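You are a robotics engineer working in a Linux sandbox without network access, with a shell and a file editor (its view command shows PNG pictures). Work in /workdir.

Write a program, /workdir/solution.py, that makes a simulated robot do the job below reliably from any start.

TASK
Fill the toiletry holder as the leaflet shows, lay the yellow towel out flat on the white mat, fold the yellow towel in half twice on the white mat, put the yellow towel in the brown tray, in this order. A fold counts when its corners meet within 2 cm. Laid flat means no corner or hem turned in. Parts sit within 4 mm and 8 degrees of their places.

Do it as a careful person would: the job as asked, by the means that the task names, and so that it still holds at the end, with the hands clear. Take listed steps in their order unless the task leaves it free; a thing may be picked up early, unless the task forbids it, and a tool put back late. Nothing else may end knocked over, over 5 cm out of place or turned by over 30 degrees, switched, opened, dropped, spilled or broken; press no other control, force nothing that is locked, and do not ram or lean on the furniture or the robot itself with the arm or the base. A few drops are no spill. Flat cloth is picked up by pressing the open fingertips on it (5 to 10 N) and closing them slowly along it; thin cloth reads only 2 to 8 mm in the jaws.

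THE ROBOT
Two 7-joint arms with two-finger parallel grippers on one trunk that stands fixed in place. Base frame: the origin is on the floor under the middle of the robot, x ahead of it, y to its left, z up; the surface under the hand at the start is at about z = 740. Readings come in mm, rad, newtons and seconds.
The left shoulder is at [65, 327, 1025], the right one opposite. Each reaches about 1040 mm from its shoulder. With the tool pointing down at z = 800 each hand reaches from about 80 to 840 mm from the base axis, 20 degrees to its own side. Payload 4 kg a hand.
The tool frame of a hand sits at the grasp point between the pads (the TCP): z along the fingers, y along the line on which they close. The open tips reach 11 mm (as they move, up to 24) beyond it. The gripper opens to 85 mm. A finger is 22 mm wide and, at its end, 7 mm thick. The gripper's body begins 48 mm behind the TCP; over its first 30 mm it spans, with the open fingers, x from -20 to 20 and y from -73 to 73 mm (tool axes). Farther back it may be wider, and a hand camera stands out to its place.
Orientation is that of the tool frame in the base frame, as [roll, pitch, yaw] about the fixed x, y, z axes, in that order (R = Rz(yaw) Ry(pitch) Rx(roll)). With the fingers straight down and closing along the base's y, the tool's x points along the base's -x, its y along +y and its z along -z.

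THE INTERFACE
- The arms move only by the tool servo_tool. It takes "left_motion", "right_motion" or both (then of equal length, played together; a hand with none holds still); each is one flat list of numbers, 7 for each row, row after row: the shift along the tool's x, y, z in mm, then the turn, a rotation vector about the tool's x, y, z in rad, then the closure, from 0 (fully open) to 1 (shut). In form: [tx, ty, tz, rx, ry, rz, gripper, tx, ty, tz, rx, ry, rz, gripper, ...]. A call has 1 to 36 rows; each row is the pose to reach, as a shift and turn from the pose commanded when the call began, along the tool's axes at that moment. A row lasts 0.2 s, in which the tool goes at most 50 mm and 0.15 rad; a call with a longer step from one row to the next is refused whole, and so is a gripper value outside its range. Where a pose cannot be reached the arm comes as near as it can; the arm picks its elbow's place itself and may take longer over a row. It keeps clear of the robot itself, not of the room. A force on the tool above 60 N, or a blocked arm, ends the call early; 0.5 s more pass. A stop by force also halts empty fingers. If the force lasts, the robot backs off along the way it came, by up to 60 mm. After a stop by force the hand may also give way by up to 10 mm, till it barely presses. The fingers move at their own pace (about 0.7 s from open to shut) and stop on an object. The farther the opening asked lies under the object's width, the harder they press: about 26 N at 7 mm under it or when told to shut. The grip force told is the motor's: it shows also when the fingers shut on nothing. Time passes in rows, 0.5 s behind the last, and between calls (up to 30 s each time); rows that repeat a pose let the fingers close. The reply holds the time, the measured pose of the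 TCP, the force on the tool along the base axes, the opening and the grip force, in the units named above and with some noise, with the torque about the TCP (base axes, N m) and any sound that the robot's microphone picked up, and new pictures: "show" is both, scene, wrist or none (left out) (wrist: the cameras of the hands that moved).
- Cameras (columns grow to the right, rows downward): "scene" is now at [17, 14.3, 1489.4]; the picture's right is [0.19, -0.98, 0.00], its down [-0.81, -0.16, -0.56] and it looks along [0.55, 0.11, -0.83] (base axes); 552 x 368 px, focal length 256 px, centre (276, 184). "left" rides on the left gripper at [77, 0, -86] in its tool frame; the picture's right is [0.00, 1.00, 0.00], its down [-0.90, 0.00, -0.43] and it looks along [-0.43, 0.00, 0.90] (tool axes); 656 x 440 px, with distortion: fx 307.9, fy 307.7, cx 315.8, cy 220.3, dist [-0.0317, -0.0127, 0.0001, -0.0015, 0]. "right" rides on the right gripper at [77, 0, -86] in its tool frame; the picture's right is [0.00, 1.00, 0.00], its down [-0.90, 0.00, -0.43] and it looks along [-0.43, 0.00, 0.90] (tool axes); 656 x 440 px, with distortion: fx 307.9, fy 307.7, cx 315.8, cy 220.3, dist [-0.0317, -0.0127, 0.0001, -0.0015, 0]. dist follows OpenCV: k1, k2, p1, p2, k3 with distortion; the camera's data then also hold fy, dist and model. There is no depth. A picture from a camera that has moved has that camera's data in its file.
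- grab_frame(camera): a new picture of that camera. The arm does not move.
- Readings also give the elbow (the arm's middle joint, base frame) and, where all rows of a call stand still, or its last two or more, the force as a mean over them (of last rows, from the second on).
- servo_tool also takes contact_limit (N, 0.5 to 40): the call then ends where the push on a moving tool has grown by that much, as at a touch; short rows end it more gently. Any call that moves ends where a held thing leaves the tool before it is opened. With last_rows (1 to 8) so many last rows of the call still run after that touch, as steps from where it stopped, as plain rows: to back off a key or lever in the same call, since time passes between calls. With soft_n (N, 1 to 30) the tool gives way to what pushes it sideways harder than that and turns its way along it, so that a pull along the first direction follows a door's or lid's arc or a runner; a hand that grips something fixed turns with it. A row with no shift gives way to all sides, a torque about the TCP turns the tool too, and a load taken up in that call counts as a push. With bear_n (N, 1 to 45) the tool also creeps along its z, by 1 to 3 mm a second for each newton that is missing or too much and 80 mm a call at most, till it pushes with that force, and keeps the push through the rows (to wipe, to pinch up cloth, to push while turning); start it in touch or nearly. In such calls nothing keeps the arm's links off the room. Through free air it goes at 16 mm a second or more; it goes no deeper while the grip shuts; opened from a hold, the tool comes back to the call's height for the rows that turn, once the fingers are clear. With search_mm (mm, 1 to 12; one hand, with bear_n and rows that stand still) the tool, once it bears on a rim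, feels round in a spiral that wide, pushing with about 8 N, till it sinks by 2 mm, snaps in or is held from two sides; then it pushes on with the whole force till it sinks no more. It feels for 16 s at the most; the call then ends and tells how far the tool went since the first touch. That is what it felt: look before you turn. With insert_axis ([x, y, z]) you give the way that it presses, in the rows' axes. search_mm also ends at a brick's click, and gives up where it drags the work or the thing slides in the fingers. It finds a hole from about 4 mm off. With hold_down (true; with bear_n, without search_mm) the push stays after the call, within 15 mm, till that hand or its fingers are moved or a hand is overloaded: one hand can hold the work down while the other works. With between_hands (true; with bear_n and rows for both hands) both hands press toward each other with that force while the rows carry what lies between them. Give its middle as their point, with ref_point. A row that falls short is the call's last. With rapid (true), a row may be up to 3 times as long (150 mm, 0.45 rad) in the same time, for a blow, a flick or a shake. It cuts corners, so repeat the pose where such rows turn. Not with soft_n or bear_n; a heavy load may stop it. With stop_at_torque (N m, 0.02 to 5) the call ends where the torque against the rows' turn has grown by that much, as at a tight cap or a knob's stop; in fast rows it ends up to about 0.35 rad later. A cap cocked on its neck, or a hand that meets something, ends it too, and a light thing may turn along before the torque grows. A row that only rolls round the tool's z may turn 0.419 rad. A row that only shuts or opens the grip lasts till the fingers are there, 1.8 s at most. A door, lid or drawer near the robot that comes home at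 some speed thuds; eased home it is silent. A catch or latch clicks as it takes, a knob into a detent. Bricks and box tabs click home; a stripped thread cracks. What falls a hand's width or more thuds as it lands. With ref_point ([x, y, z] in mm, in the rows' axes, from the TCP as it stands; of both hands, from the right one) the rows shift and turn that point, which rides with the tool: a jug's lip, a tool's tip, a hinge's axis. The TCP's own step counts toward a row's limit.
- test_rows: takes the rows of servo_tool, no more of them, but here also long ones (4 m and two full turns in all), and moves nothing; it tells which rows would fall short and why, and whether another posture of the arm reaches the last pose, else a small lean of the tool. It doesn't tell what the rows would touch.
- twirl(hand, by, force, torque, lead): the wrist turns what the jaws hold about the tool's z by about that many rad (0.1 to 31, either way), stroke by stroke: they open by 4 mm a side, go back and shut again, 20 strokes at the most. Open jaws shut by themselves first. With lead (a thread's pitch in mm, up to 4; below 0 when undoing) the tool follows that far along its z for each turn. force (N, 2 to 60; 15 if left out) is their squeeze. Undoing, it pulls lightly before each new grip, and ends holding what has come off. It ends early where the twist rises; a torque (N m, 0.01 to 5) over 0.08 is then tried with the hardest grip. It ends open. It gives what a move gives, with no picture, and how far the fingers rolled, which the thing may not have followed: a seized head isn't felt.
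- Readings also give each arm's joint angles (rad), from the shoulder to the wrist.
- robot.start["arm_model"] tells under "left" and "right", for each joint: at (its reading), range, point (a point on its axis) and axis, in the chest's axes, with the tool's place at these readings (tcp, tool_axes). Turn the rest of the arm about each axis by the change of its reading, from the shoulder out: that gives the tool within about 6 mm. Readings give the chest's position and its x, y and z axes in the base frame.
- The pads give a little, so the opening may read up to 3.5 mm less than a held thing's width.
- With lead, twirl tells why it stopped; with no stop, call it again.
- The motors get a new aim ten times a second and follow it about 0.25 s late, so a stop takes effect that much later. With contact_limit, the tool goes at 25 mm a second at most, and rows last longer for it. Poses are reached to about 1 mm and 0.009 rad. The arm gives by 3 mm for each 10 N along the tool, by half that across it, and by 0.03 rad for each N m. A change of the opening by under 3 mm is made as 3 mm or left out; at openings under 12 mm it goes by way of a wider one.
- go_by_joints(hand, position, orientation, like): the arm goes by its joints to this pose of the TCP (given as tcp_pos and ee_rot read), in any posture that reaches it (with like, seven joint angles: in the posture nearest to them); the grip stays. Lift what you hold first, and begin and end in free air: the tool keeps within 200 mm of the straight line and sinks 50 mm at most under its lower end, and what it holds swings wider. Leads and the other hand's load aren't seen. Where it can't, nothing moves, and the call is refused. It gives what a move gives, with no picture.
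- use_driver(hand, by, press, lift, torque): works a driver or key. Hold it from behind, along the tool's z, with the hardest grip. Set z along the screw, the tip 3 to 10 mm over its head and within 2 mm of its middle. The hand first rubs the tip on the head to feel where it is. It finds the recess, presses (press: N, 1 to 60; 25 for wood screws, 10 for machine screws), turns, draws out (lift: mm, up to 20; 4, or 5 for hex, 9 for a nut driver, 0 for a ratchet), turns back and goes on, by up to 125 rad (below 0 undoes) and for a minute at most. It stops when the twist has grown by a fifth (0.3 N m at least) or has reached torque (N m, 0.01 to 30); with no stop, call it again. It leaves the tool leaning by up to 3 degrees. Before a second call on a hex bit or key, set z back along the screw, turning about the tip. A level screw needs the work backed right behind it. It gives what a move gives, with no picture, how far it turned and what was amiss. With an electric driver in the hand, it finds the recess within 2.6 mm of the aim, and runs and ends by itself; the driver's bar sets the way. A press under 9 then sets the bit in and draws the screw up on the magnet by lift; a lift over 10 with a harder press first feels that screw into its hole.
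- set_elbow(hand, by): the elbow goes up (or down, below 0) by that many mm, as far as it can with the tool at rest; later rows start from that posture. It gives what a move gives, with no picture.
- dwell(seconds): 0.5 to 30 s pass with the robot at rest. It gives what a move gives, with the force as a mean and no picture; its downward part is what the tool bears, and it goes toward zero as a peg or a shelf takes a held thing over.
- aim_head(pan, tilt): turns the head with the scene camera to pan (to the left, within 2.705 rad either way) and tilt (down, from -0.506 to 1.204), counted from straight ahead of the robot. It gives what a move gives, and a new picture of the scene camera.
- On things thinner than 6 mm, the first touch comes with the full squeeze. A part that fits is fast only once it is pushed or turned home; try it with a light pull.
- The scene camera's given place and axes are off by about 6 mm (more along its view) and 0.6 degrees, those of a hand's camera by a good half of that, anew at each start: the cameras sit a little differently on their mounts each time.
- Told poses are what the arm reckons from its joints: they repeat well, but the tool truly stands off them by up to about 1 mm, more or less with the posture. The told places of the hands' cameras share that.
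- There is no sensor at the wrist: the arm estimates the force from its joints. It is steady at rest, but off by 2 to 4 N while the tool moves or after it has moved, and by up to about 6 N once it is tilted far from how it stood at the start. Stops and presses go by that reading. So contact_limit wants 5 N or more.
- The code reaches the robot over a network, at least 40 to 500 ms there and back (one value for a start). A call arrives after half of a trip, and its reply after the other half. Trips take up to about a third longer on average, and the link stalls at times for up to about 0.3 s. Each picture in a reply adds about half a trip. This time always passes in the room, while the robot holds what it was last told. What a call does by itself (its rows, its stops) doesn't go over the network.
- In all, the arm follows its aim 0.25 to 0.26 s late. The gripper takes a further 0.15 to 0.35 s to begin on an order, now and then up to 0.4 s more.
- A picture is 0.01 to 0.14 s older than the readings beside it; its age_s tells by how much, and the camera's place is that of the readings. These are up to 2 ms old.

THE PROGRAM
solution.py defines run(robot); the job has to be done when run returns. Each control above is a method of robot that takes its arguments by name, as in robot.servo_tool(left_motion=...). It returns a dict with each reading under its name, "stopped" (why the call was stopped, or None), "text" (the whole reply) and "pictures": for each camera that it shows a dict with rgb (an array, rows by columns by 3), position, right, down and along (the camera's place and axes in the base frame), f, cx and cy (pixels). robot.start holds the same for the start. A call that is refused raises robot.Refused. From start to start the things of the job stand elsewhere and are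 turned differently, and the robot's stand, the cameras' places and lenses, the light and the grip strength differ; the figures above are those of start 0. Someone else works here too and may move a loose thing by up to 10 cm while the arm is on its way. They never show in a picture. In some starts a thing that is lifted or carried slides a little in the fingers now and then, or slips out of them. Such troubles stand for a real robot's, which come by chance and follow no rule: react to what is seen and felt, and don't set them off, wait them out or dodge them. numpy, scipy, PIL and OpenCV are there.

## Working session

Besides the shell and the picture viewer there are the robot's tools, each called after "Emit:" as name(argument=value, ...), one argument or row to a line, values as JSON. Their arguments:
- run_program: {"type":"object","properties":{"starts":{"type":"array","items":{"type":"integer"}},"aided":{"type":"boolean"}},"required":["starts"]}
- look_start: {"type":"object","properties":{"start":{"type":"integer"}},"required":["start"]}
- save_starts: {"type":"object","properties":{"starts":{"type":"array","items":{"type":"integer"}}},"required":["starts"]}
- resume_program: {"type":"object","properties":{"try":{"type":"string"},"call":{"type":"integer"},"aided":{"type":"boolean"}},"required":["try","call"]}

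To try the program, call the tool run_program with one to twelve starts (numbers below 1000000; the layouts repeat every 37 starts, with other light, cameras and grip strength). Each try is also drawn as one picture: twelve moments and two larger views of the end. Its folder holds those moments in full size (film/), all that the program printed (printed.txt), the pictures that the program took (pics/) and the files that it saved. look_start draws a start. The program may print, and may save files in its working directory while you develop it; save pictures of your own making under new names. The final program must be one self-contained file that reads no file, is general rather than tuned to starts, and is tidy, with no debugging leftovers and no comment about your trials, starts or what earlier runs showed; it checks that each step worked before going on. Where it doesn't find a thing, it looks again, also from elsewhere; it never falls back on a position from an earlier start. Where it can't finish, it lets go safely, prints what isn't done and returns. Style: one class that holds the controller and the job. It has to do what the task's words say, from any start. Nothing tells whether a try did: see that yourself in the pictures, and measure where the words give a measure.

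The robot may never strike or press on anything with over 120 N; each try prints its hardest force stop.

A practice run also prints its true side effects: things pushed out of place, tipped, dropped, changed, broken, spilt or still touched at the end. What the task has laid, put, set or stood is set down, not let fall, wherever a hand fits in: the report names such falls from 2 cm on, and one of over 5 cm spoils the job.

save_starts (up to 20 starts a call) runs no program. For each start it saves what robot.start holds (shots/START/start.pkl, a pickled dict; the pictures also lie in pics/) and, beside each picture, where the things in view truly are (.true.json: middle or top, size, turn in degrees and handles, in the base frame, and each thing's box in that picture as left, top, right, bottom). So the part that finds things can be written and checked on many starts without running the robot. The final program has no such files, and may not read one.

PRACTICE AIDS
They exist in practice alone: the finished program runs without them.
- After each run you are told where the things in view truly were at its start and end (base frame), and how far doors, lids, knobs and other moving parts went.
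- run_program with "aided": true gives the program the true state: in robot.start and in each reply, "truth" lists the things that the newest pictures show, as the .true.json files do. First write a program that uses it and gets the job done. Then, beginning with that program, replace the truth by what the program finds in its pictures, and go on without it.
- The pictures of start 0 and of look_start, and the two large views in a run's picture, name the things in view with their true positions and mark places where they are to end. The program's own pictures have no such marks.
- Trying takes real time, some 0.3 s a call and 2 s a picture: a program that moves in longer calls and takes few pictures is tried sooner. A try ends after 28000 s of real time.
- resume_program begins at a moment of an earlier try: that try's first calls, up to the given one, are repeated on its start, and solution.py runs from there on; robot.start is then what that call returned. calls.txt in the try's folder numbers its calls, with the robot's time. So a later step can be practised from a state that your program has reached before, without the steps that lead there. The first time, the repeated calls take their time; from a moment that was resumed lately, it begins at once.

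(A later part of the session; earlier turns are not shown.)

```bash
cd /workdir; cat src/a_head.py src/b_motion.py src/e_sight.py src/f_cloth.py
```

```text
"""Fill the toiletry holder, then spread the towel on the mat, fold it twice and put it in the tray.

Lengths are in mm and angles in degrees. A hand's pose is [x, y, z, yaw, lean x, lean y, opening]:
the place of its shut fingertips, the bearing of its camera, and the way the fingers lean from
straight down.
"""
from itertools import permutations

import cv2
import numpy as np
from scipy.ndimage import gaussian_filter1d, maximum_filter1d
from scipy.optimize import least_squares
from scipy.spatial.transform import Rotation

HANDS = ("left", "right")
SHOULDER = {"left": np.array([60.0, 330.0, 1025.0]), "right": np.array([60.0, -330.0, 1025.0])}
FULL_OPENING = 85.3
TIP = 24.0  # from the TCP to the shut fingertips
CAMERA = np.array([77.0, 0.0, -86.0 - TIP])  # from the shut fingertips, in the tool's axes
UP = np.array([0.0, 0.0, 1.0])
# The hand as balls [x, y, z, radius] about the shut fingertips; those of a finger ride on its pad.
FINGER_BALLS = np.array([[x, y, z, r] for x in (-7, 7)
                         for y, z, r in ((3.5, -4, 4), (8, -22, 6), (17, -38, 8), (24, -52, 8))], float)
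BODY_BALLS = np.array([[0, 48, -88, 18], [0, 15, -95, 22], [0, 10, -125, 36], [0, 0, -170, 48], [0, 0, -230, 48],
                       [50, 10, -135, 20], [82, 12, -118, 19], [82, 32, -118, 19]], float)
DIRECTIONS = np.array([d / np.linalg.norm(d) for d in np.mgrid[-2:3, -2:3, -2:3].reshape(3, -1).T if d.any()])

TABLE = 740.0
TABLE_RGB = np.array([0.37, 0.48, 0.487])  # in white light
TOWEL = 290.0
HOLDER_SIZE = (176.0, 112.0, 28.0)
RECESS_DEPTH = 20.0
SOAP_SIZE = (50.0, 20.0, 45.0)
MAT_SIZE = (340.0, 350.0, 2.0)
TRAY_SIZE = (215.0, 215.0, 24.0)
BOTTLE_RINGS = (((13, -43), (16, -39), (16, 15), (15, 19), (12.5, 23)), ((11.75, 23), (11.75, 43)))
LABEL = 22.0

# The leaflet's steps, with each part's place in the holder as seen from above.
LEAFLET = {"orange": (-54, 28), "green": (0, 28), "blue": (54, 28),
           "purple": (-54, -28), "red": (0, -28), "soap": (54, -28)}
BOTTLES = [name for name in LEAFLET if name != "soap"]

# Hue, its tolerance, least and most saturation, least brightness.
COLOURS = {"orange": (22, 8, 0.36, 1, 0.3), "green": (112, 28, 0.15, 1, 0.2), "blue": (218, 13, 0.27, 1, 0.2),
           "purple": (293, 30, 0.13, 1, 0.2), "red": (2, 10, 0.31, 1, 0.2), "soap": (0, 17, 0.07, 0.31, 0.36),
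           "holder": (38, 8, 0.22, 0.6, 0.3), "tray": (20, 12, 0.2, 0.55, 0.15), "mat": (0, 180, 0, 0.09, 0.5),
           "towel": (43, 13, 0.3, 1, 0.2)}


class Setback(Exception):
    """A step did not come out as it should."""


def unit(v):
    return np.asarray(v, float) / max(np.linalg.norm(v), 1e-9)


def heading(angle):
    return np.array([np.cos(np.radians(angle)), np.sin(np.radians(angle))])


def bearing(v):
    return np.degrees(np.arctan2(v[1], v[0]))


def across(v):
    return np.array([-v[1], v[0]])


def wrap(angle, period=360.0):
    return (angle + period / 2) % period - period / 2


def turn(rotation_vector):
    return Rotation.from_rotvec(np.radians(rotation_vector)).as_matrix()


def frame(pose):
    """The tool's axes at a pose."""
    return turn([pose[5], -pose[4], 0]) @ turn(pose[3] * UP) @ np.diag([1.0, -1.0, -1.0])


def ring(radius, z, count=36):
    return np.array([[*(radius * heading(a)), z] for a in np.arange(count) * 360 / count])


def rounded_box(size, radius, flat=False):
    """Points whose hull is a box with round edges; with flat, only its upright edges are round."""
    corners = np.array([[x, y, z] for x in (-1, 1) for y in (-1, 1) for z in (-1, 1)])
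    inner = np.array(size) / 2 - radius * np.array([1, 1, 0 if flat else 1])
    levels = (0,) if flat else (-1, -0.7, 0, 0.7, 1)
    ball = np.vstack([ring(radius * np.sqrt(1 - s * s), radius * s, 8) for s in levels])
    return ((corners * inner)[:, None] + ball).reshape(-1, 3)


class Job:
    def __init__(self, robot):
        self.robot = robot
        self.state = dict(robot.start)
        self.opening = {h: FULL_OPENING for h in HANDS}
        self.gain = {}
        self.mount = {camera: np.zeros(6) for camera in (*HANDS, "scene")}
        self.seen = {}
        self.filled = []
        self.held = None
        self.towel = None
        self.pinched = {}
        self.tried = []
        self.shapes = {name: [np.vstack([ring(*r) for r in part]) for part in BOTTLE_RINGS] for name in BOTTLES}
        self.shapes.update(soap=[rounded_box(SOAP_SIZE, 2.5)], holder=[rounded_box(HOLDER_SIZE, 2, True)],
                           mat=[rounded_box(MAT_SIZE, 12, True)], tray=[rounded_box(TRAY_SIZE, 10, True)])
        self.extents = {name: [(part @ DIRECTIONS.T).max(0) for part in parts] for name, parts in self.shapes.items()}

    # ---------------------------------------------------------------- arms

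    def pose(self, hand):
        axes = Rotation.from_euler("xyz", self.state[hand + "_ee_rot"]).as_matrix()
        return self.pose_at(hand, self.state[hand + "_tcp_pos"] + TIP * axes[:, 2], axes, self.opening[hand])

    @staticmethod
    def pose_at(hand, tips, axes, opening):
        lean = unit(axes[:2, 2]) * np.degrees(np.arccos(np.clip(-axes[2, 2], -1, 1)))
        yaw = bearing(turn([-lean[1], lean[0], 0]) @ axes[:, 0])
        outward = bearing(tips - SHOULDER[hand])
        return np.array([*tips, outward + wrap(yaw - outward), *lean, opening])

    @staticmethod
    def changed(pose, shift=(0, 0, 0), z=None, opening=None):
        pose = np.array(pose, float)
        pose[:3] += shift
        pose[2] = pose[2] if z is None else z
        pose[6] = pose[6] if opening is None else opening
        return pose

    def width(self, hand):
        return self.state[hand + "_gripper_width"]

    @staticmethod
    def slack(hand, pose):
        """Roughly how far, in mm, a pose lies inside what the arm reaches with its elbow up."""
        upper_arm, forearm, wrist_to_tips = 420.8, 314.4, 309.5 + TIP
        fingers = frame(pose)[:, 2]
        wrist = pose[:3] - wrist_to_tips * fingers - SHOULDER[hand]
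        span = np.linalg.norm(wrist)
        if not 270 < span < 705:
            return min(705 - span, span - 270)
        slope = np.arcsin(wrist[2] / span) - np.arccos((span ** 2 + forearm ** 2 - upper_arm ** 2) / (2 * span * forearm))
        bend = np.degrees(np.arccos(np.append(unit(wrist[:2]) * np.cos(slope), np.sin(slope)) @ fingers))
        roll = abs(pose[3] - bearing(wrist))
        return min(705 - span, span - 270, 3 * (108 - bend), 3 * (152 - roll))

    @staticmethod
    def balls(pose):
        """Balls that cover a hand at this pose: their centres, their radii, and which lie behind the fingertips."""
        half = np.vstack([FINGER_BALLS + [0, pose[6] / 2, 0, 0], BODY_BALLS])
        balls = np.vstack([half, half * [1, -1, 1, 1]])
        return pose[:3] + balls[:, :3] @ frame(pose).T, balls[:, 3], balls[:, 2] < -30

    def clearance(self, pose, ignore=(), fingertips=True):
        """The least gap between a hand at this pose, with or without its fingertips, and the things on the table."""
        centres, radii, behind = self.balls(pose)
        gaps = [(centres[:, 2] - radii - TABLE)[behind].min()]
        for name, thing in self.seen.items():
            if name not in ignore and name != "mat":
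                along = (centres - thing["place"]) @ thing["turn"] @ DIRECTIONS.T
                gaps += [((along - extent).max(1) - radii)[behind | fingertips].min() for extent in self.extents[name]]
        return min(gaps)

    def arrange(self, poses, pinching=False):
        """The hands' poses, leaning as far as their reach, each other and the things on the table demand.

        Each keeps the height of its lowest edge. Hands that are to pinch keep their two fingertips
        level with each other as far as they can.
        """
        def dip(pose):
            return abs(frame(pose)[2, :2]) @ [11, pose[6] / 2 + 7]

        def leaned(x):
            new = {}
            for (hand, pose), (along, aside) in zip(poses.items(), x.reshape(-1, 2)):
                lean = along * heading(pose[3]) + aside * heading(pose[3] + 90) / (6 if pinching else 1)
                lowest_edge = 7 * np.tanh(along / 15) * heading(pose[3]) * pinching
                new[hand] = pose + [*lowest_edge, 0, 0, *lean, 0]
                new[hand][2] += dip(new[hand]) - dip(pose)
            return new

        def misfit(x):
            new = leaned(x)
            room = [self.slack(hand, pose) - 8 for hand, pose in new.items()]
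            room += [(self.clearance(pose, fingertips=False) - 10) / 2 for pose in new.values()]
            if len(new) == 2:
                (left, left_radii, _), (right, right_radii, _) = map(self.balls, new.values())
                room.append((np.linalg.norm(left[:, None] - right, axis=2) - left_radii[:, None] - right_radii).min() - 16)
            return np.append(0.12 * x, np.minimum(room, 0))

        return leaned(least_squares(misfit, np.zeros(2 * len(poses)), x_scale=20, max_nfev=15, ftol=1e-3).x)

    def within_reach(self, hand, pose):
        """The pose, leaning toward or away from the shoulder as far as the reach demands."""
        outward = unit((pose[:3] - SHOULDER[hand])[:2])
        options = [np.array(pose) + [0, 0, 0, 0, *(lean * outward), 0] for lean in sorted(range(-30, 61), key=abs)]
        return max(options, key=lambda option: min(self.slack(hand, option), 0))

    def motion(self, hand, poses):
        """Poses as the flat list of rows that the robot takes."""
        now = self.pose(hand)
        axes = frame(now)
        return [float(v) for pose in poses for v in (
            *(pose[:3] - TIP * frame(pose)[:, 2] - now[:3] + TIP * axes[:, 2]) @ axes,
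            *Rotation.from_matrix(axes.T @ frame(pose)).as_rotvec(), np.clip(1 - pose[6] / FULL_OPENING, 0, 1))]

    def play(self, rows, **options):
        """Run rows of poses, one list for each hand. Returns why they ended early, or None."""
        for first in range(0, len(next(iter(rows.values()))), 36):
            part = {hand: poses[first:first + 36] for hand, poses in rows.items()}
            reply = self.robot.servo_tool(**{hand + "_motion": self.motion(hand, part[hand]) for hand in part}, **options)
            self.state.update(reply)
            self.opening.update({hand: poses[-1][6] for hand, poses in part.items()})
            miss = max(np.linalg.norm(self.pose(hand)[:6] - poses[-1][:6]) for hand, poses in part.items())
            if reply["stopped"] or ("out of reach" in reply["text"] and miss > 4):
                return reply["stopped"] or "out of reach"
        return None

    def follow(self, paths, step=42, rest=1, **options):
        """Take the hands in step through their lists of poses. Returns why they ended early, or None."""
        rows = {hand: [self.pose(hand)] for hand in paths}
        for goals in zip(*paths.values()):
            legs = [np.asarray(goal, float) - rows[hand][-1] for hand, goal in zip(paths, goals)]
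            count = int(max(max(np.linalg.norm(leg[:3]) / step, np.linalg.norm(leg[3:6]) / 7) for leg in legs)) + 1
            for hand, leg in zip(paths, legs):
                rows[hand] += [rows[hand][-1] + leg * (i + 1) / count for i in range(count)]
        return self.play({hand: poses[1:] + poses[-1:] * rest for hand, poses in rows.items()}, **options)

    def move(self, paths, **options):
        """Follow paths that nothing should get in the way of."""
        stopped = self.follow(paths, **options)
        if stopped:
            raise Setback(f"a move ended early: {stopped}")

    def travel(self, hand, goal, height=925):
        """Go to a pose by way of a height at which the hand clears what stands on the table."""
        now = self.pose(hand)
        level = max(height, min(now[2], goal[2]))
        up = [self.within_reach(hand, self.changed(now, z=level))] if now[2] < level - 5 else []
        over = [self.within_reach(hand, self.changed(goal, z=level))] if goal[2] < level - 5 else []
        self.move({hand: up + over + [goal]})

    def set_opening(self, hand, opening):
        self.play({hand: [self.changed(self.pose(hand), opening=opening)] * 3})

    def take_posture(self, hand):
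        """Bring an arm, elbow up, to the pose from which it works."""
        side = 1 if hand == "left" else -1
        orientation = Rotation.from_matrix(frame([0, 0, 0, 90 * side, 0, 0])).as_euler("xyz").tolist()
        for x, y, z in ((450, 330, 1050), (480, 420, 1100), (520, 260, 1020)):
            try:
                return self.state.update(self.robot.go_by_joints(
                    hand=hand, position=[x, y * side, z], orientation=orientation, like=[0, 0.4, 0, 1.5, 0, 1.2, -1.57]))
            except self.robot.Refused:
                continue
        raise Setback(f"the {hand} arm cannot take its posture")

    def over(self, hand, point, height, yaw, lean=(0, 0)):
        """A pose with the hand's camera at a height above a point, which it sees clear of the fingers."""
        aside = max(0.22 - unit(lean) @ heading(yaw) * np.tan(np.radians(np.linalg.norm(lean))), 0) * (height - TABLE)
        pose = np.array([*(point[:2] + aside * heading(yaw)), height, yaw, *lean, self.opening[hand]], float)
        return self.changed(pose, -frame(pose) @ CAMERA)

    def vantage(self, hand, point, height):
        """A pose from which the hand's camera sees a wide field round a point, clear of the fingers."""
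        for lean in range(12, 50, 2):
            aside = np.tan(np.radians(12 - lean)) * (height - TABLE)
            pose = np.array([point[0] + aside, point[1], height, 0, lean, 0, FULL_OPENING * (self.opening[hand] > 0)])
            pose = self.changed(pose, -frame(pose) @ CAMERA)
            if self.slack(hand, pose) > 8:
                break
        return pose

    # ---------------------------------------------------------------- seeing the towel

    def silhouette(self, view, near, within=280):
        """The towel's outline on the table, counter-clockwise with a point each mm, or None if it is not in view."""
        h, s, _ = np.moveaxis(view["hsv"], -1, 0)
        yellow = self.likeness(view, "towel") * (abs(wrap(h - COLOURS["towel"][0])) < 2 * COLOURS["towel"][1])
        core = self.mask(view, "towel") & (s > 0.38)
        if "holder" in self.seen:
            holder = self.seen["holder"]
            block = holder["place"] + rounded_box(np.add(HOLDER_SIZE, 8), 1, True) @ holder["turn"].T
            cover = np.zeros(core.shape, np.uint8)
            cv2.fillConvexPoly(cover, cv2.convexHull(self.project(view, block).round().astype(np.int32)), 1)
            yellow, core = yellow * (cover == 0), core & (cover == 0)
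        half, level = 480, TABLE + 6
        yellow, core = (self.from_above(view, image, near, half, level, 1) for image in (yellow, core))
        _, labels = cv2.connectedComponents(cv2.erode(np.uint8(core > 0.5), np.ones((7, 7))))
        weights = np.bincount(labels[half - within:half + within, half - within:half + within].ravel())[1:]
        if not weights.size or weights.max() < 0.06 * within ** 2:
            return None
        core = labels == weights.argmax() + 1
        cloth = (yellow > 0.42 * np.median(yellow[core])) & (cv2.dilate(np.uint8(core), np.ones((31, 31))) > 0)
        contours, _ = cv2.findContours(cv2.morphologyEx(np.uint8(cloth), cv2.MORPH_OPEN, np.ones((3, 3))),
                                       cv2.RETR_EXTERNAL, cv2.CHAIN_APPROX_NONE)
        contour = max(contours, key=cv2.contourArea)
        contour = contour[::1 if cv2.contourArea(contour, True) > 0 else -1, 0] + (np.array(near[:2]) - half)
        closed = gaussian_filter1d(contour, 1.5, axis=0, mode="wrap")[[*range(len(contour)), 0]]
        run = np.append(0, np.linalg.norm(np.diff(closed, axis=0), axis=1).cumsum())
        return np.array([np.interp(np.arange(run[-1]), run, coordinate) for coordinate in closed.T]).T

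    @staticmethod
    def area(outline):
        return cv2.contourArea(outline.astype(np.float32))

    @staticmethod
    def box(outline):
        """The middle, axes and side lengths of the least rectangle round an outline; the first axis is nearest x."""
        angle = wrap(cv2.minAreaRect(outline.astype(np.float32))[2], 90)
        axes = np.array([heading(angle), heading(angle + 90)])
        local = outline @ axes.T
        return (local.min(0) + local.max(0)) / 2 @ axes, axes, np.ptp(local, axis=0)

    def corners(self, outline):
        """The corners of a squarish outline: near right, far right, far left, near left."""
        axes = self.box(outline)[1]
        diagonals = np.array([[-1, -1], [1, -1], [1, 1], [-1, 1]]) @ axes
        return outline[(outline @ diagonals.T).argmax(0)] + 1.5 * diagonals

    @staticmethod
    def tips(outline):
        """The outline's pointed places, each with how far it is from a clean right angle."""
        def bend(arm):
            back, ahead = outline - np.roll(outline, arm, 0), np.roll(outline, -arm, 0) - outline
            return wrap(bearing(ahead.T) - bearing(back.T))

        sharp = bend(14)
        peaks = np.flatnonzero((sharp > 40) & (sharp == maximum_filter1d(sharp, 31, mode="wrap")))
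        return peaks, (abs(sharp - 85) + abs(bend(40) - 88))[peaks] / 2

    def view_towel(self):
        """Look at the towel from high above, following it if it has been moved. Returns its outline."""
        mat = self.seen["mat"]["place"][:2]
        elsewhere = [mat + offset for offset in ((-70, -380), (0, 0), (150, -330), (0, -650), (0, 300))]
        for _ in range(9):
            if self.towel is None and not elsewhere:
                break
            near = elsewhere.pop(0) if self.towel is None else self.towel
            hand = "left" if near[1] > -100 else "right"
            self.make_room(hand)
            self.travel(hand, self.vantage(hand, near, 1200))
            outline = self.silhouette(self.look(hand), near)
            self.towel = None if outline is None else self.box(outline)[0]
            if outline is not None and np.linalg.norm(self.towel - near) < 45:
                return outline
        raise Setback("the towel is not to be seen")

    def lies_as_seen(self, view, outline, point):
        """Whether a close view shows the towel's edge near a point where the outline has it."""
        distance = np.linalg.norm(outline - point[:2], axis=1)
        near = distance < distance.min() + 50
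        inward = across((np.roll(outline, -3, 0) - np.roll(outline, 3, 0)).T).T[near] / 6
        agreed = []
        for depth in (8, -8):
            points = np.c_[outline[near] + depth * inward, np.full(near.sum(), TABLE + 6)]
            yellow = self.sample(self.mask(view, "towel"), self.project(view, points)[None])[0] > 0.5
            agreed += list((yellow == (depth > 0))[~self.hidden(view, "towel", points)])
        return len(agreed) < 20 or np.mean(agreed) > 0.75

    # ---------------------------------------------------------------- handling cloth

    def carry(self, stages, **options):
        """Take the hands in step through stages, each a pose for each hand. Returns why they ended early, or None."""
        stages = [self.arrange(stage) for stage in stages]
        return self.follow({hand: [stage[hand] for stage in stages] for hand in stages[0]}, **options)

    def can_carry(self, stages):
        """Whether the two arms get through the stages."""
        stages = [self.arrange(stage) for stage in stages]
        motions = {hand + "_motion": self.motion(hand, [stage[hand] for stage in stages]) for hand in HANDS}
        try:
            return "fall short" not in self.robot.test_rows(**motions)["text"]
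        except self.robot.Refused:
            return False

    def holding(self):
        """The hands that have cloth between their fingers."""
        return [hand for hand in self.pinched if self.opening[hand] == 0 and self.width(hand) > 1.5]

    def haul(self, stages, one_is_enough=False, **options):
        """Carry cloth through stages."""
        stopped = self.carry(stages, **options)
        if stopped and one_is_enough and len(self.holding()) == 1:
            stopped = self.carry(stages, **options)
        if stopped or len(self.holding()) < (1 if one_is_enough else len(self.pinched)):
            raise Setback(f"the towel has not come along: {stopped or 'the fingers are empty'}")

    def work_jaws(self, openings, still=(0, 0), sink=0, **options):
        """Take the jaws through lists of openings, while the finger on the side still stays in its place.

        The fingertips rise as they open; sink is how far the hands follow them down by full opening.
        Returns why the rows ended early, or None.
        """
        def row(hand, i):
            opening = openings[hand][i]
            # A slight rise and fall keeps the rows from waiting for the fingers.
            rise = 0.3 * (i % 2) - sink * (opening / FULL_OPENING) ** 2
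            return self.changed(self.pose(hand), [*np.multiply(still, (openings[hand][0] - opening) / 2), rise], opening=opening)

        return self.play({hand: [row(hand, i) for i in range(len(openings[hand]))] for hand in openings}, **options)

    def pinch(self, grips, outline=None, still=(0, 0), ridge=4):
        """Press the open fingertips on the cloth, if it still has the outline given, and close them slowly along it."""
        self.pinched = grips = self.arrange(grips, pinching=True)
        if self.carry([{hand: self.changed(grip, z=z) for hand, grip in grips.items()} for z in (900, 815)]):
            raise Setback("the hands cannot get at the towel")
        if outline is not None and not all(self.lies_as_seen(self.look(hand), outline, grips[hand]) for hand in grips):
            raise Setback("the towel has moved")
        self.move({hand: [self.changed(grip, 24 * UP)] for hand, grip in grips.items()}, step=20, rest=0)
        self.follow({hand: [grip] for hand, grip in grips.items()}, step=5, contact_limit=7)
        for _ in range(3):
            starts = {hand: min(self.width(hand), grip[6]) for hand, grip in grips.items()}
            count = int(max(max(starts.values()) - ridge - 9, 0) / 3.6) + 1
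            if not self.work_jaws({hand: [start] * 3 + [*np.linspace(start, min(start, ridge + 9), count)] + [ridge] * 3
                                   for hand, start in starts.items()}, still, bear_n=8):
                break
        self.play({hand: [self.changed(self.pose(hand), opening=0)] * 3 for hand in grips})
        for _ in range(2):  # jaws that have stalled on the ridge of cloth grip firmly from a fresh start
            weak = [hand for hand in self.holding() if self.state[hand + "_grip_force"] < 12]
            if weak:
                self.work_jaws({hand: [12] * 3 + [0] * 4 for hand in weak})
        if len(self.holding()) < len(grips):
            raise Setback("missed the towel")

    def let_go(self):
        """Lay what the hands hold of the towel back where they took it, open them and rise."""
        holding = self.holding()
        if holding:
            self.carry([{hand: self.changed(self.pinched[hand], 40 * UP, opening=0) for hand in holding}], step=20)
        if holding:
            self.carry([{hand: self.changed(self.pose(hand), z=TABLE + 10) for hand in holding}], step=5, contact_limit=8)
        self.work_jaws({hand: [np.clip(self.width(hand) + 30, self.opening[hand], FULL_OPENING)] * 4 for hand in HANDS})
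        self.carry([{hand: self.changed(self.pose(hand), z=max(self.pose(hand)[2], 900)) for hand in HANDS}])

    # ---------------------------------------------------------------- spreading the towel

    def towel_place(self):
        """Where the middle of the flat towel is to lie."""
        mat = self.seen["mat"]["place"]
        return mat[:2] + [np.interp(mat[0], (530, 630), (-1, -11)), np.clip(self.room_on_mat() - TOWEL / 2 - 30, -30, -12)]

    def hems(self, outline):
        """Ways to lift the towel, the likeliest to unfold it first.

        Each is two pinches on the ends of what looks like a hem, and the way along x in which the
        cloth is to trail when it is laid down.
        """
        def pinch_at(corner, way):
            side = np.roll(outline, -corner, 0)[way * np.arange(8, 69, 10)]
            inward = unit(side[4] - side[0])
            kink = np.ptp(wrap(bearing(np.diff(side, axis=0).T) - bearing(inward)))
            point = side[2] + np.interp(spread, (0, 0.2), (6, 11)) * way * across(inward)
            used = sum(np.linalg.norm(outline[corner] - place) < 60 for place in self.tried[-4:])
            on_tray = self.lies_on(point, "tray", np.add(TRAY_SIZE, 30))
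            return np.append(point, bearing(inward)), kink / 3 + 15 * used + 40 * on_tray

        tips = dict(zip(*self.tips(outline)))
        for direction in np.array([heading(angle) for angle in range(0, 360, 45)]):
            if all(np.linalg.norm(outline[(outline @ direction).argmax()] - outline[tip]) > 50 for tip in tips):
                tips[(outline @ direction).argmax()] = 50
        spread = max(self.area(outline) / TOWEL ** 2 - 0.45, 0)
        options = []
        for first, second in permutations(tips, 2):
            (left, left_flaw), (right, right_flaw) = pinch_at(first, -1), pinch_at(second, 1)
            length = np.linalg.norm(outline[second] - outline[first])
            inward = across(unit(outline[second] - outline[first]))
            if np.linalg.norm(left[:2] - right[:2]) > 65 and length < TOWEL + 20:
                bulge = ((outline[first] - outline) @ inward).max()
                whole = abs(length - TOWEL + 5) < 13 and max(tips[first], tips[second]) < 12 and bulge < 10
                cost = (tips[first] + tips[second] + left_flaw + right_flaw + spread * max(TOWEL - 10 - length, 0)
                        + bulge / 3 + abs(wrap(np.array([left[2], right[2]]) - bearing(inward))).sum() / 8 - 25 * whole)
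                options += [(cost + abs(bearing(trail * inward)) / 15, dict(zip(HANDS[::trail], (left, right))), trail)
                            for trail in (1, -1) if abs(bearing(trail * inward)) < 125]
        return [option[1:] for option in sorted(options, key=lambda option: option[0])]

    def spread(self, outline):
        """Lift the towel by two corners, draw the hem taut, and lay the towel down on the mat."""
        def abreast(middle, z, apart, swing=0.0, lean=0.0, opening=0.0):
            return {hand: np.array([*(middle + side * apart / 2 * heading(90 + swing * wrap(bearing(hem) - 90))), z,
                                    yaws[hand] + swing * (grips[hand][3] - yaws[hand]), lean, 0, opening])
                    for hand, side in zip(HANDS, (1, -1))}

        def at(s, z, apart, opening=0.0):
            """The hands at a distance from where the held hem is to lie."""
            lean = np.interp(z, (775, 995), (0, 28)) * (trail > 0)
            return abreast(self.towel_place() + [trail * (s - TOWEL / 2 - 7), 0], z, apart, 0, lean, opening)

        for pinches, trail in self.hems(outline)[:8]:
            grips, yaws = {}, {}
            for hand, side in zip(HANDS, (1, -1)):
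                point, swing = pinches[hand][:2], wrap(pinches[hand][2] - bearing([trail, 0]))
                roll = 90 * side + swing - bearing(point - SHOULDER[hand][:2])
                yaws[hand] = 90 * side * (1 if abs(roll) < 140 else -1)
                grips[hand] = np.array([*point, TABLE + 4, yaws[hand] + swing, 0, 0, 40])
            hem, start = grips["left"][:2] - grips["right"][:2], (grips["left"][:2] + grips["right"][:2]) / 2
            apart = min(np.linalg.norm(hem) - 4, TOWEL - 30)
            goal = self.towel_place() + [68 * trail, 0]
            lift = [{hand: self.changed(grip, z=800, opening=0) for hand, grip in grips.items()},
                    *(abreast(start + share * (goal - start), z, apart, swing)
                      for share, z, swing in ((0, 870, 0.9), (0.15, 940, 0.55), (0.5, 1020, 0.1))), at(220, 1040, apart)]
            if self.can_carry([{hand: self.changed(grip, z=900) for hand, grip in grips.items()}, grips, *lift]):
                break
        else:
            raise Setback("the arms cannot get at a hem of the towel")
        self.tried += [grip[:2] for grip in grips.values()]
        self.pinch(grips, outline)
        self.haul(lift[:1], step=20)
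        self.haul(lift[1:], True, step=36)
        if apart < TOWEL - 45 and len(self.holding()) == 2:
            self.carry([at(220, 1040, TOWEL - 16)], step=4, contact_limit=6)
            apart = np.linalg.norm(self.pose("left")[:2] - self.pose("right")[:2]) - 6
        self.haul([at(s, z, apart) for s, z in ((310, 1025), (305, 995), (270, 970), (175, 890), (95, 810), (54, 775))],
                  True, step=30, rest=0)
        self.haul([at(s, z, apart) for s, z in ((57, 760), (63, 747))], True, step=10, rest=0)
        # As they open, the outer fingers smooth the hem out.
        self.carry([*(at(63 - 5 * i, 745, apart, 10 * i) for i in range(1, 6)), *(at(33, z, apart, 50) for z in (745, 775))],
                   rest=0)
        self.carry([{hand: self.changed(self.pose(hand), z=900) for hand in HANDS}])
        self.tried = [pose[:2] for pose in at(15, 0, apart).values()]
        self.towel = self.towel_place()
```

```bash
cd /workdir; cat src/g_fold.py src/h_tray.py src/z_run.py
```

```text
    # ---------------------------------------------------------------- folding the towel

    def corner_near(self, view, expected, outward):
        """The towel's corner near where it is expected."""
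        outline = self.silhouette(view, expected, 45)
        near = [] if outline is None else outline[np.linalg.norm(outline - expected, axis=1) < 40]
        if len(near) < 20:
            raise Setback("the towel has slid away")
        return near[(near @ outward).argmax()] + 1.5 * outward

    def smooth_down(self, stage, level):
        """Let go of the cloth: the rear fingers pin it down while the front ones open and smooth it forward."""
        self.carry([stage(0, level)], step=4)
        for openings in ((10, 20, 30), (40, 50, 60, 70, 80)):
            self.carry([stage(opening / 2, level, opening) for opening in openings], rest=2)
        self.carry([stage(40, level + 25, 80)], step=5)
        self.carry([{hand: self.changed(self.pose(hand), z=900) for hand in HANDS}])

    def fold_flat_towel(self, outline):
        """Carry the left hem over onto the right one."""
        def stage(points, z, lean=0, opening=0.0):
            return {hand: np.array([*point, TABLE + z, bearing(way) + 90, *(lean * way), opening])
                    for hand, point in zip(HANDS, points)}

        near_goal, far_goal, far, near = self.corners(outline)
        way = unit(far_goal + near_goal - far - near)
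        inward = np.array([[-1], [1]]) * across(way)
        starts = np.array([far, near]) + 12 * inward
        goals = starts + (np.array([far_goal, near_goal]) - starts) @ way[:, None] * way
        self.pinch(stage(starts + 16 * way, 4, 6, 38), outline, way)
        self.haul([stage(starts + share * (goals - starts), z, lean)
                   for share, z, lean in ((0.12, 35, 6), (0.27, 80, 5), (0.51, 125, 0), (0.72, 85, 0))], step=20, rest=2)
        # The lower half may have slid, so its corners are looked up afresh.
        corners = np.array([self.corner_near(self.look(hand), goal, way - side)
                            for hand, goal, side in zip(HANDS, (far_goal, near_goal), inward)])
        goals += ((corners - goals) @ way)[:, None] * way + (corners - [far, near]).mean(0) @ across(way) * across(way)
        points = goals - np.outer((30, 34), way)
        self.haul([stage(points - 10 * way, 34), stage(points, 19)], step=20)
        self.smooth_down(lambda s, z, opening=0.0: stage(points + s * way, z, 0, opening), 12)
        self.towel = (3 * goals + starts).mean(0) / 4

    def fold_strip(self, outline):
        """Lift the once folded towel by its middle and lay it down, so that its far half comes onto the near one."""
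        def stage(s, z, opening=0.0):
            return {hand: np.array([*(middle + s * way + side * (width / 2 - 28) * left), TABLE + z,
                                    bearing(way) + 90 * side, *(-12 * side * left), opening])
                    for hand, side in zip(HANDS, (1, -1))}

        middle, (way, left), (_, width) = self.box(outline)
        # The lower half takes the longer way round the bend, so the pinch lies beyond the middle.
        self.pinch(stage(16, 8, 64), outline, ridge=8)
        self.haul([stage(s, z) for s, z in ((25, 50), (60, 110), (130, 175))], step=18, rest=2)
        self.haul([stage(s, z) for s, z in ((125, 145), (100, 118), (60, 82), (22, 48), (-2, 28))], step=14)
        self.smooth_down(lambda s, z, opening=0.0: stage(-4 - s, z, opening), 20)
        self.towel = middle + 35 * way

    # ---------------------------------------------------------------- putting the towel away

    def view_tray(self):
        """Look at the tray from high above, following it if it has been moved."""
        mat = self.seen["mat"]["place"]
        elsewhere = [mat + offset for offset in ((150, -330, 0), (-50, -450, 0), (200, -600, 0), (200, -50, 0))]
        self.make_room("right")
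        for _ in range(7):
            if "tray" not in self.seen and not elsewhere:
                break
            near = self.seen.pop("tray")["place"] if "tray" in self.seen else elsewhere.pop(0)
            self.travel("right", self.vantage("right", near, 1200))
            tray = self.find(self.look("right"), "tray", near, 260)
            if tray:
                self.seen["tray"] = tray
                if np.linalg.norm(tray["place"][:2] - near[:2]) < 60:
                    return
        raise Setback("the tray is not to be seen")

    def put_in_tray(self, outline):
        """Pinch the folded towel up through all its layers near its open end, and lay it in the tray, crease first."""
        def stage(s, z, lean, opening=0.0):
            point = middle + s * way - 18 * across(way)
            return {"right": np.array([*point, TABLE + z, bearing(way) - 90, *(lean * way), opening])}

        middle, (way, _), (length, _) = self.box(outline)
        self.make_room("right")
        self.pinch(stage(length / 2 - 56, 14, 0, 68), outline, way, ridge=16)
        if self.width("right") < 12:
            raise Setback("not all layers of the towel are in the fingers")
        self.haul([stage(42, 125, 0)], step=20)
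        for _ in range(4):
            middle, way = self.seen["tray"]["place"][:2], heading(wrap(bearing(self.seen["tray"]["turn"][:, 0]), 90))
            self.haul([stage(0, 125, 15)], step=18)
            tray = self.fit([self.look("right")], "tray", self.seen["tray"], (4, 4, 0.1, 0.05, 0.05, 2))
            if tray["support"] > 0.4:
                break
            self.view_tray()
        # The lean keeps the loose hems off the floor while the crease end is drawn out.
        path = ((-72, 92, 42), (-70, 70, 42), (-30, 58, 42), (8, 56, 42), (-14, 38, 36), (-32, 23, 8), (2, 21, 0), (2, 19, 0))
        self.haul([stage(*place) for place in path], step=14)
        # As it opens, the front finger smooths the hems forward.
        self.work_jaws({"right": [16, *np.linspace(16, 78, 13), 78, 78]}, -0.8 * way, sink=8)
        self.carry([{"right": self.changed(self.pose("right"), z=900)}], step=20)
        self.towel = middle

    def shake_out(self, outline):
        """Lift the towel by the top layer of its far right corner, so that it falls open, and draw it out over the mat."""
        def stage(point, z, opening=0.0):
            return {"right": np.array([*point, TABLE + z, bearing(way) - 90, 0, 0, opening])}

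        way, left = self.box(outline)[1]
        places = (outline[::12, None] + outline[::12]).reshape(-1, 2) / 2
        depths = np.array([cv2.pointPolygonTest(outline.astype(np.float32), tuple(place), True) for place in places])
        places = places[depths >= min(depths.max(), 26)]
        grip = places[(places @ (way - left)).argmax()] - 16 * way
        self.make_room("right")
        for opening in (34, 28, 42, 60):
            try:
                self.pinch(stage(grip, 6, opening))
                if self.width("right") < 5.4 or opening > 40:
                    break
            except Setback:
                if opening == 60:
                    raise
            self.let_go()
        y = self.seen["mat"]["place"][1] - 45
        self.haul([stage(grip, 60), stage(grip - 40 * way, 250), stage((500, (grip[1] + y) / 2), 380), stage((420, y), 385)],
                  step=30, rest=4)
        self.haul([stage((x, y), z) for x, z in ((435, 320), (525, 185), (630, 50), (650, 22))], step=30)
        self.carry([stage((650 + opening / 2, y), 18, opening) for opening in (10, 30, 50, 70, 70)] + [stage((685, y), 160, 70)])
        self.towel = np.array([555, y])

    # ---------------------------------------------------------------- the job

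    def folds(self, outline):
        """How many neat folds an outline shows, or None if the towel lies untidily."""
        corners, (length, width) = self.corners(outline), self.box(outline)[2]
        hems = np.linalg.norm(corners - np.roll(corners, 1, 0), axis=1)
        if self.area(outline) > 0.92 * TOWEL ** 2 and hems.min() > TOWEL - 20:
            return 0 if (self.tips(outline)[1] < 14).sum() == 4 else None
        if self.area(outline) > 0.85 * length * width and hems.min() > TOWEL / 2 - 15 and width < TOWEL / 2 + 16:
            if abs(length - TOWEL - 5) < 18:
                return 1
            if abs(length - TOWEL / 2 - 5) < 15:
                return 2
        return None

    def lies_on(self, points, name, size):
        thing = self.seen[name]
        return (abs((points - thing["place"][:2]) @ thing["turn"][:2, :2]) < np.array(size[:2]) / 2).all()

    def is_put_away(self, outline):
        """Whether the towel lies in the tray and is still folded."""
        sides = self.box(outline)[2]
        return (self.lies_on(outline, "tray", np.add(TRAY_SIZE, 6)) and sides.max() < TOWEL / 2 + 28
                and self.area(outline) > max(0.2 * TOWEL ** 2, 0.8 * sides.prod()))

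    def tend_towel(self):
        """Spread, fold and put away the towel, judging after each step what it needs next."""
        self.view_tray()
        self.calibrate("right", "tray")
        reached, setbacks, laid_in_tray = None, 0, False
        for _ in range(30):
            try:
                outline = self.view_towel()
                if laid_in_tray and not self.is_put_away(outline):
                    self.view_tray()
                if laid_in_tray and self.is_put_away(outline):
                    return
                folds, laid_in_tray = self.folds(outline), False
                in_order = folds == 0 or (None not in (folds, reached) and folds <= reached + 1)
                in_place = folds == reached == 2 or self.lies_on(outline, "mat", np.add(MAT_SIZE, 30))
                reached = folds if in_order and in_place and setbacks < 3 else None
                if reached == 2:
                    self.put_in_tray(outline)
                    laid_in_tray = True
                elif reached is not None:
                    (self.fold_flat_towel, self.fold_strip)[reached](outline)
                elif setbacks % 4 == 3 or self.area(outline) < 0.34 * TOWEL ** 2 or self.lies_on(outline.mean(0), "tray", TRAY_SIZE):
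                    self.shake_out(outline)
                else:
                    self.spread(outline)
                setbacks = 0
            except Setback as setback:
                print(f"Trying again: {setback}.")
                setbacks += 1
                self.let_go()
        raise Setback("the towel does not come right")

    def withdraw(self):
        """Set down whatever the hands still hold, and park them."""
        for step in (self.free_left_hand if self.held else self.let_go,
                     lambda: self.make_room("left"), lambda: self.make_room("right")):
            try:
                step()
            except (Setback, self.robot.Refused) as trouble:
                print(f"The hands may not be clear: {trouble}.")

    def run(self):
        steps = [("finding the things", self.survey), ("filling the holder", self.fill_holder),
                 ("making room for the towel", self.clear_mat),
                 ("spreading, folding and putting away the towel", self.tend_towel),
                 ("checking the holder once more", self.fill_holder)]
        try:
            while steps:
                steps[0][1]()
                steps.pop(0)
            print("Done.")
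        except (Setback, self.robot.Refused) as trouble:
            print(f"Not done: {'; '.join(name for name, _ in steps)} ({trouble}).")
        finally:
            self.withdraw()


def run(robot):
    Job(robot).run()
```

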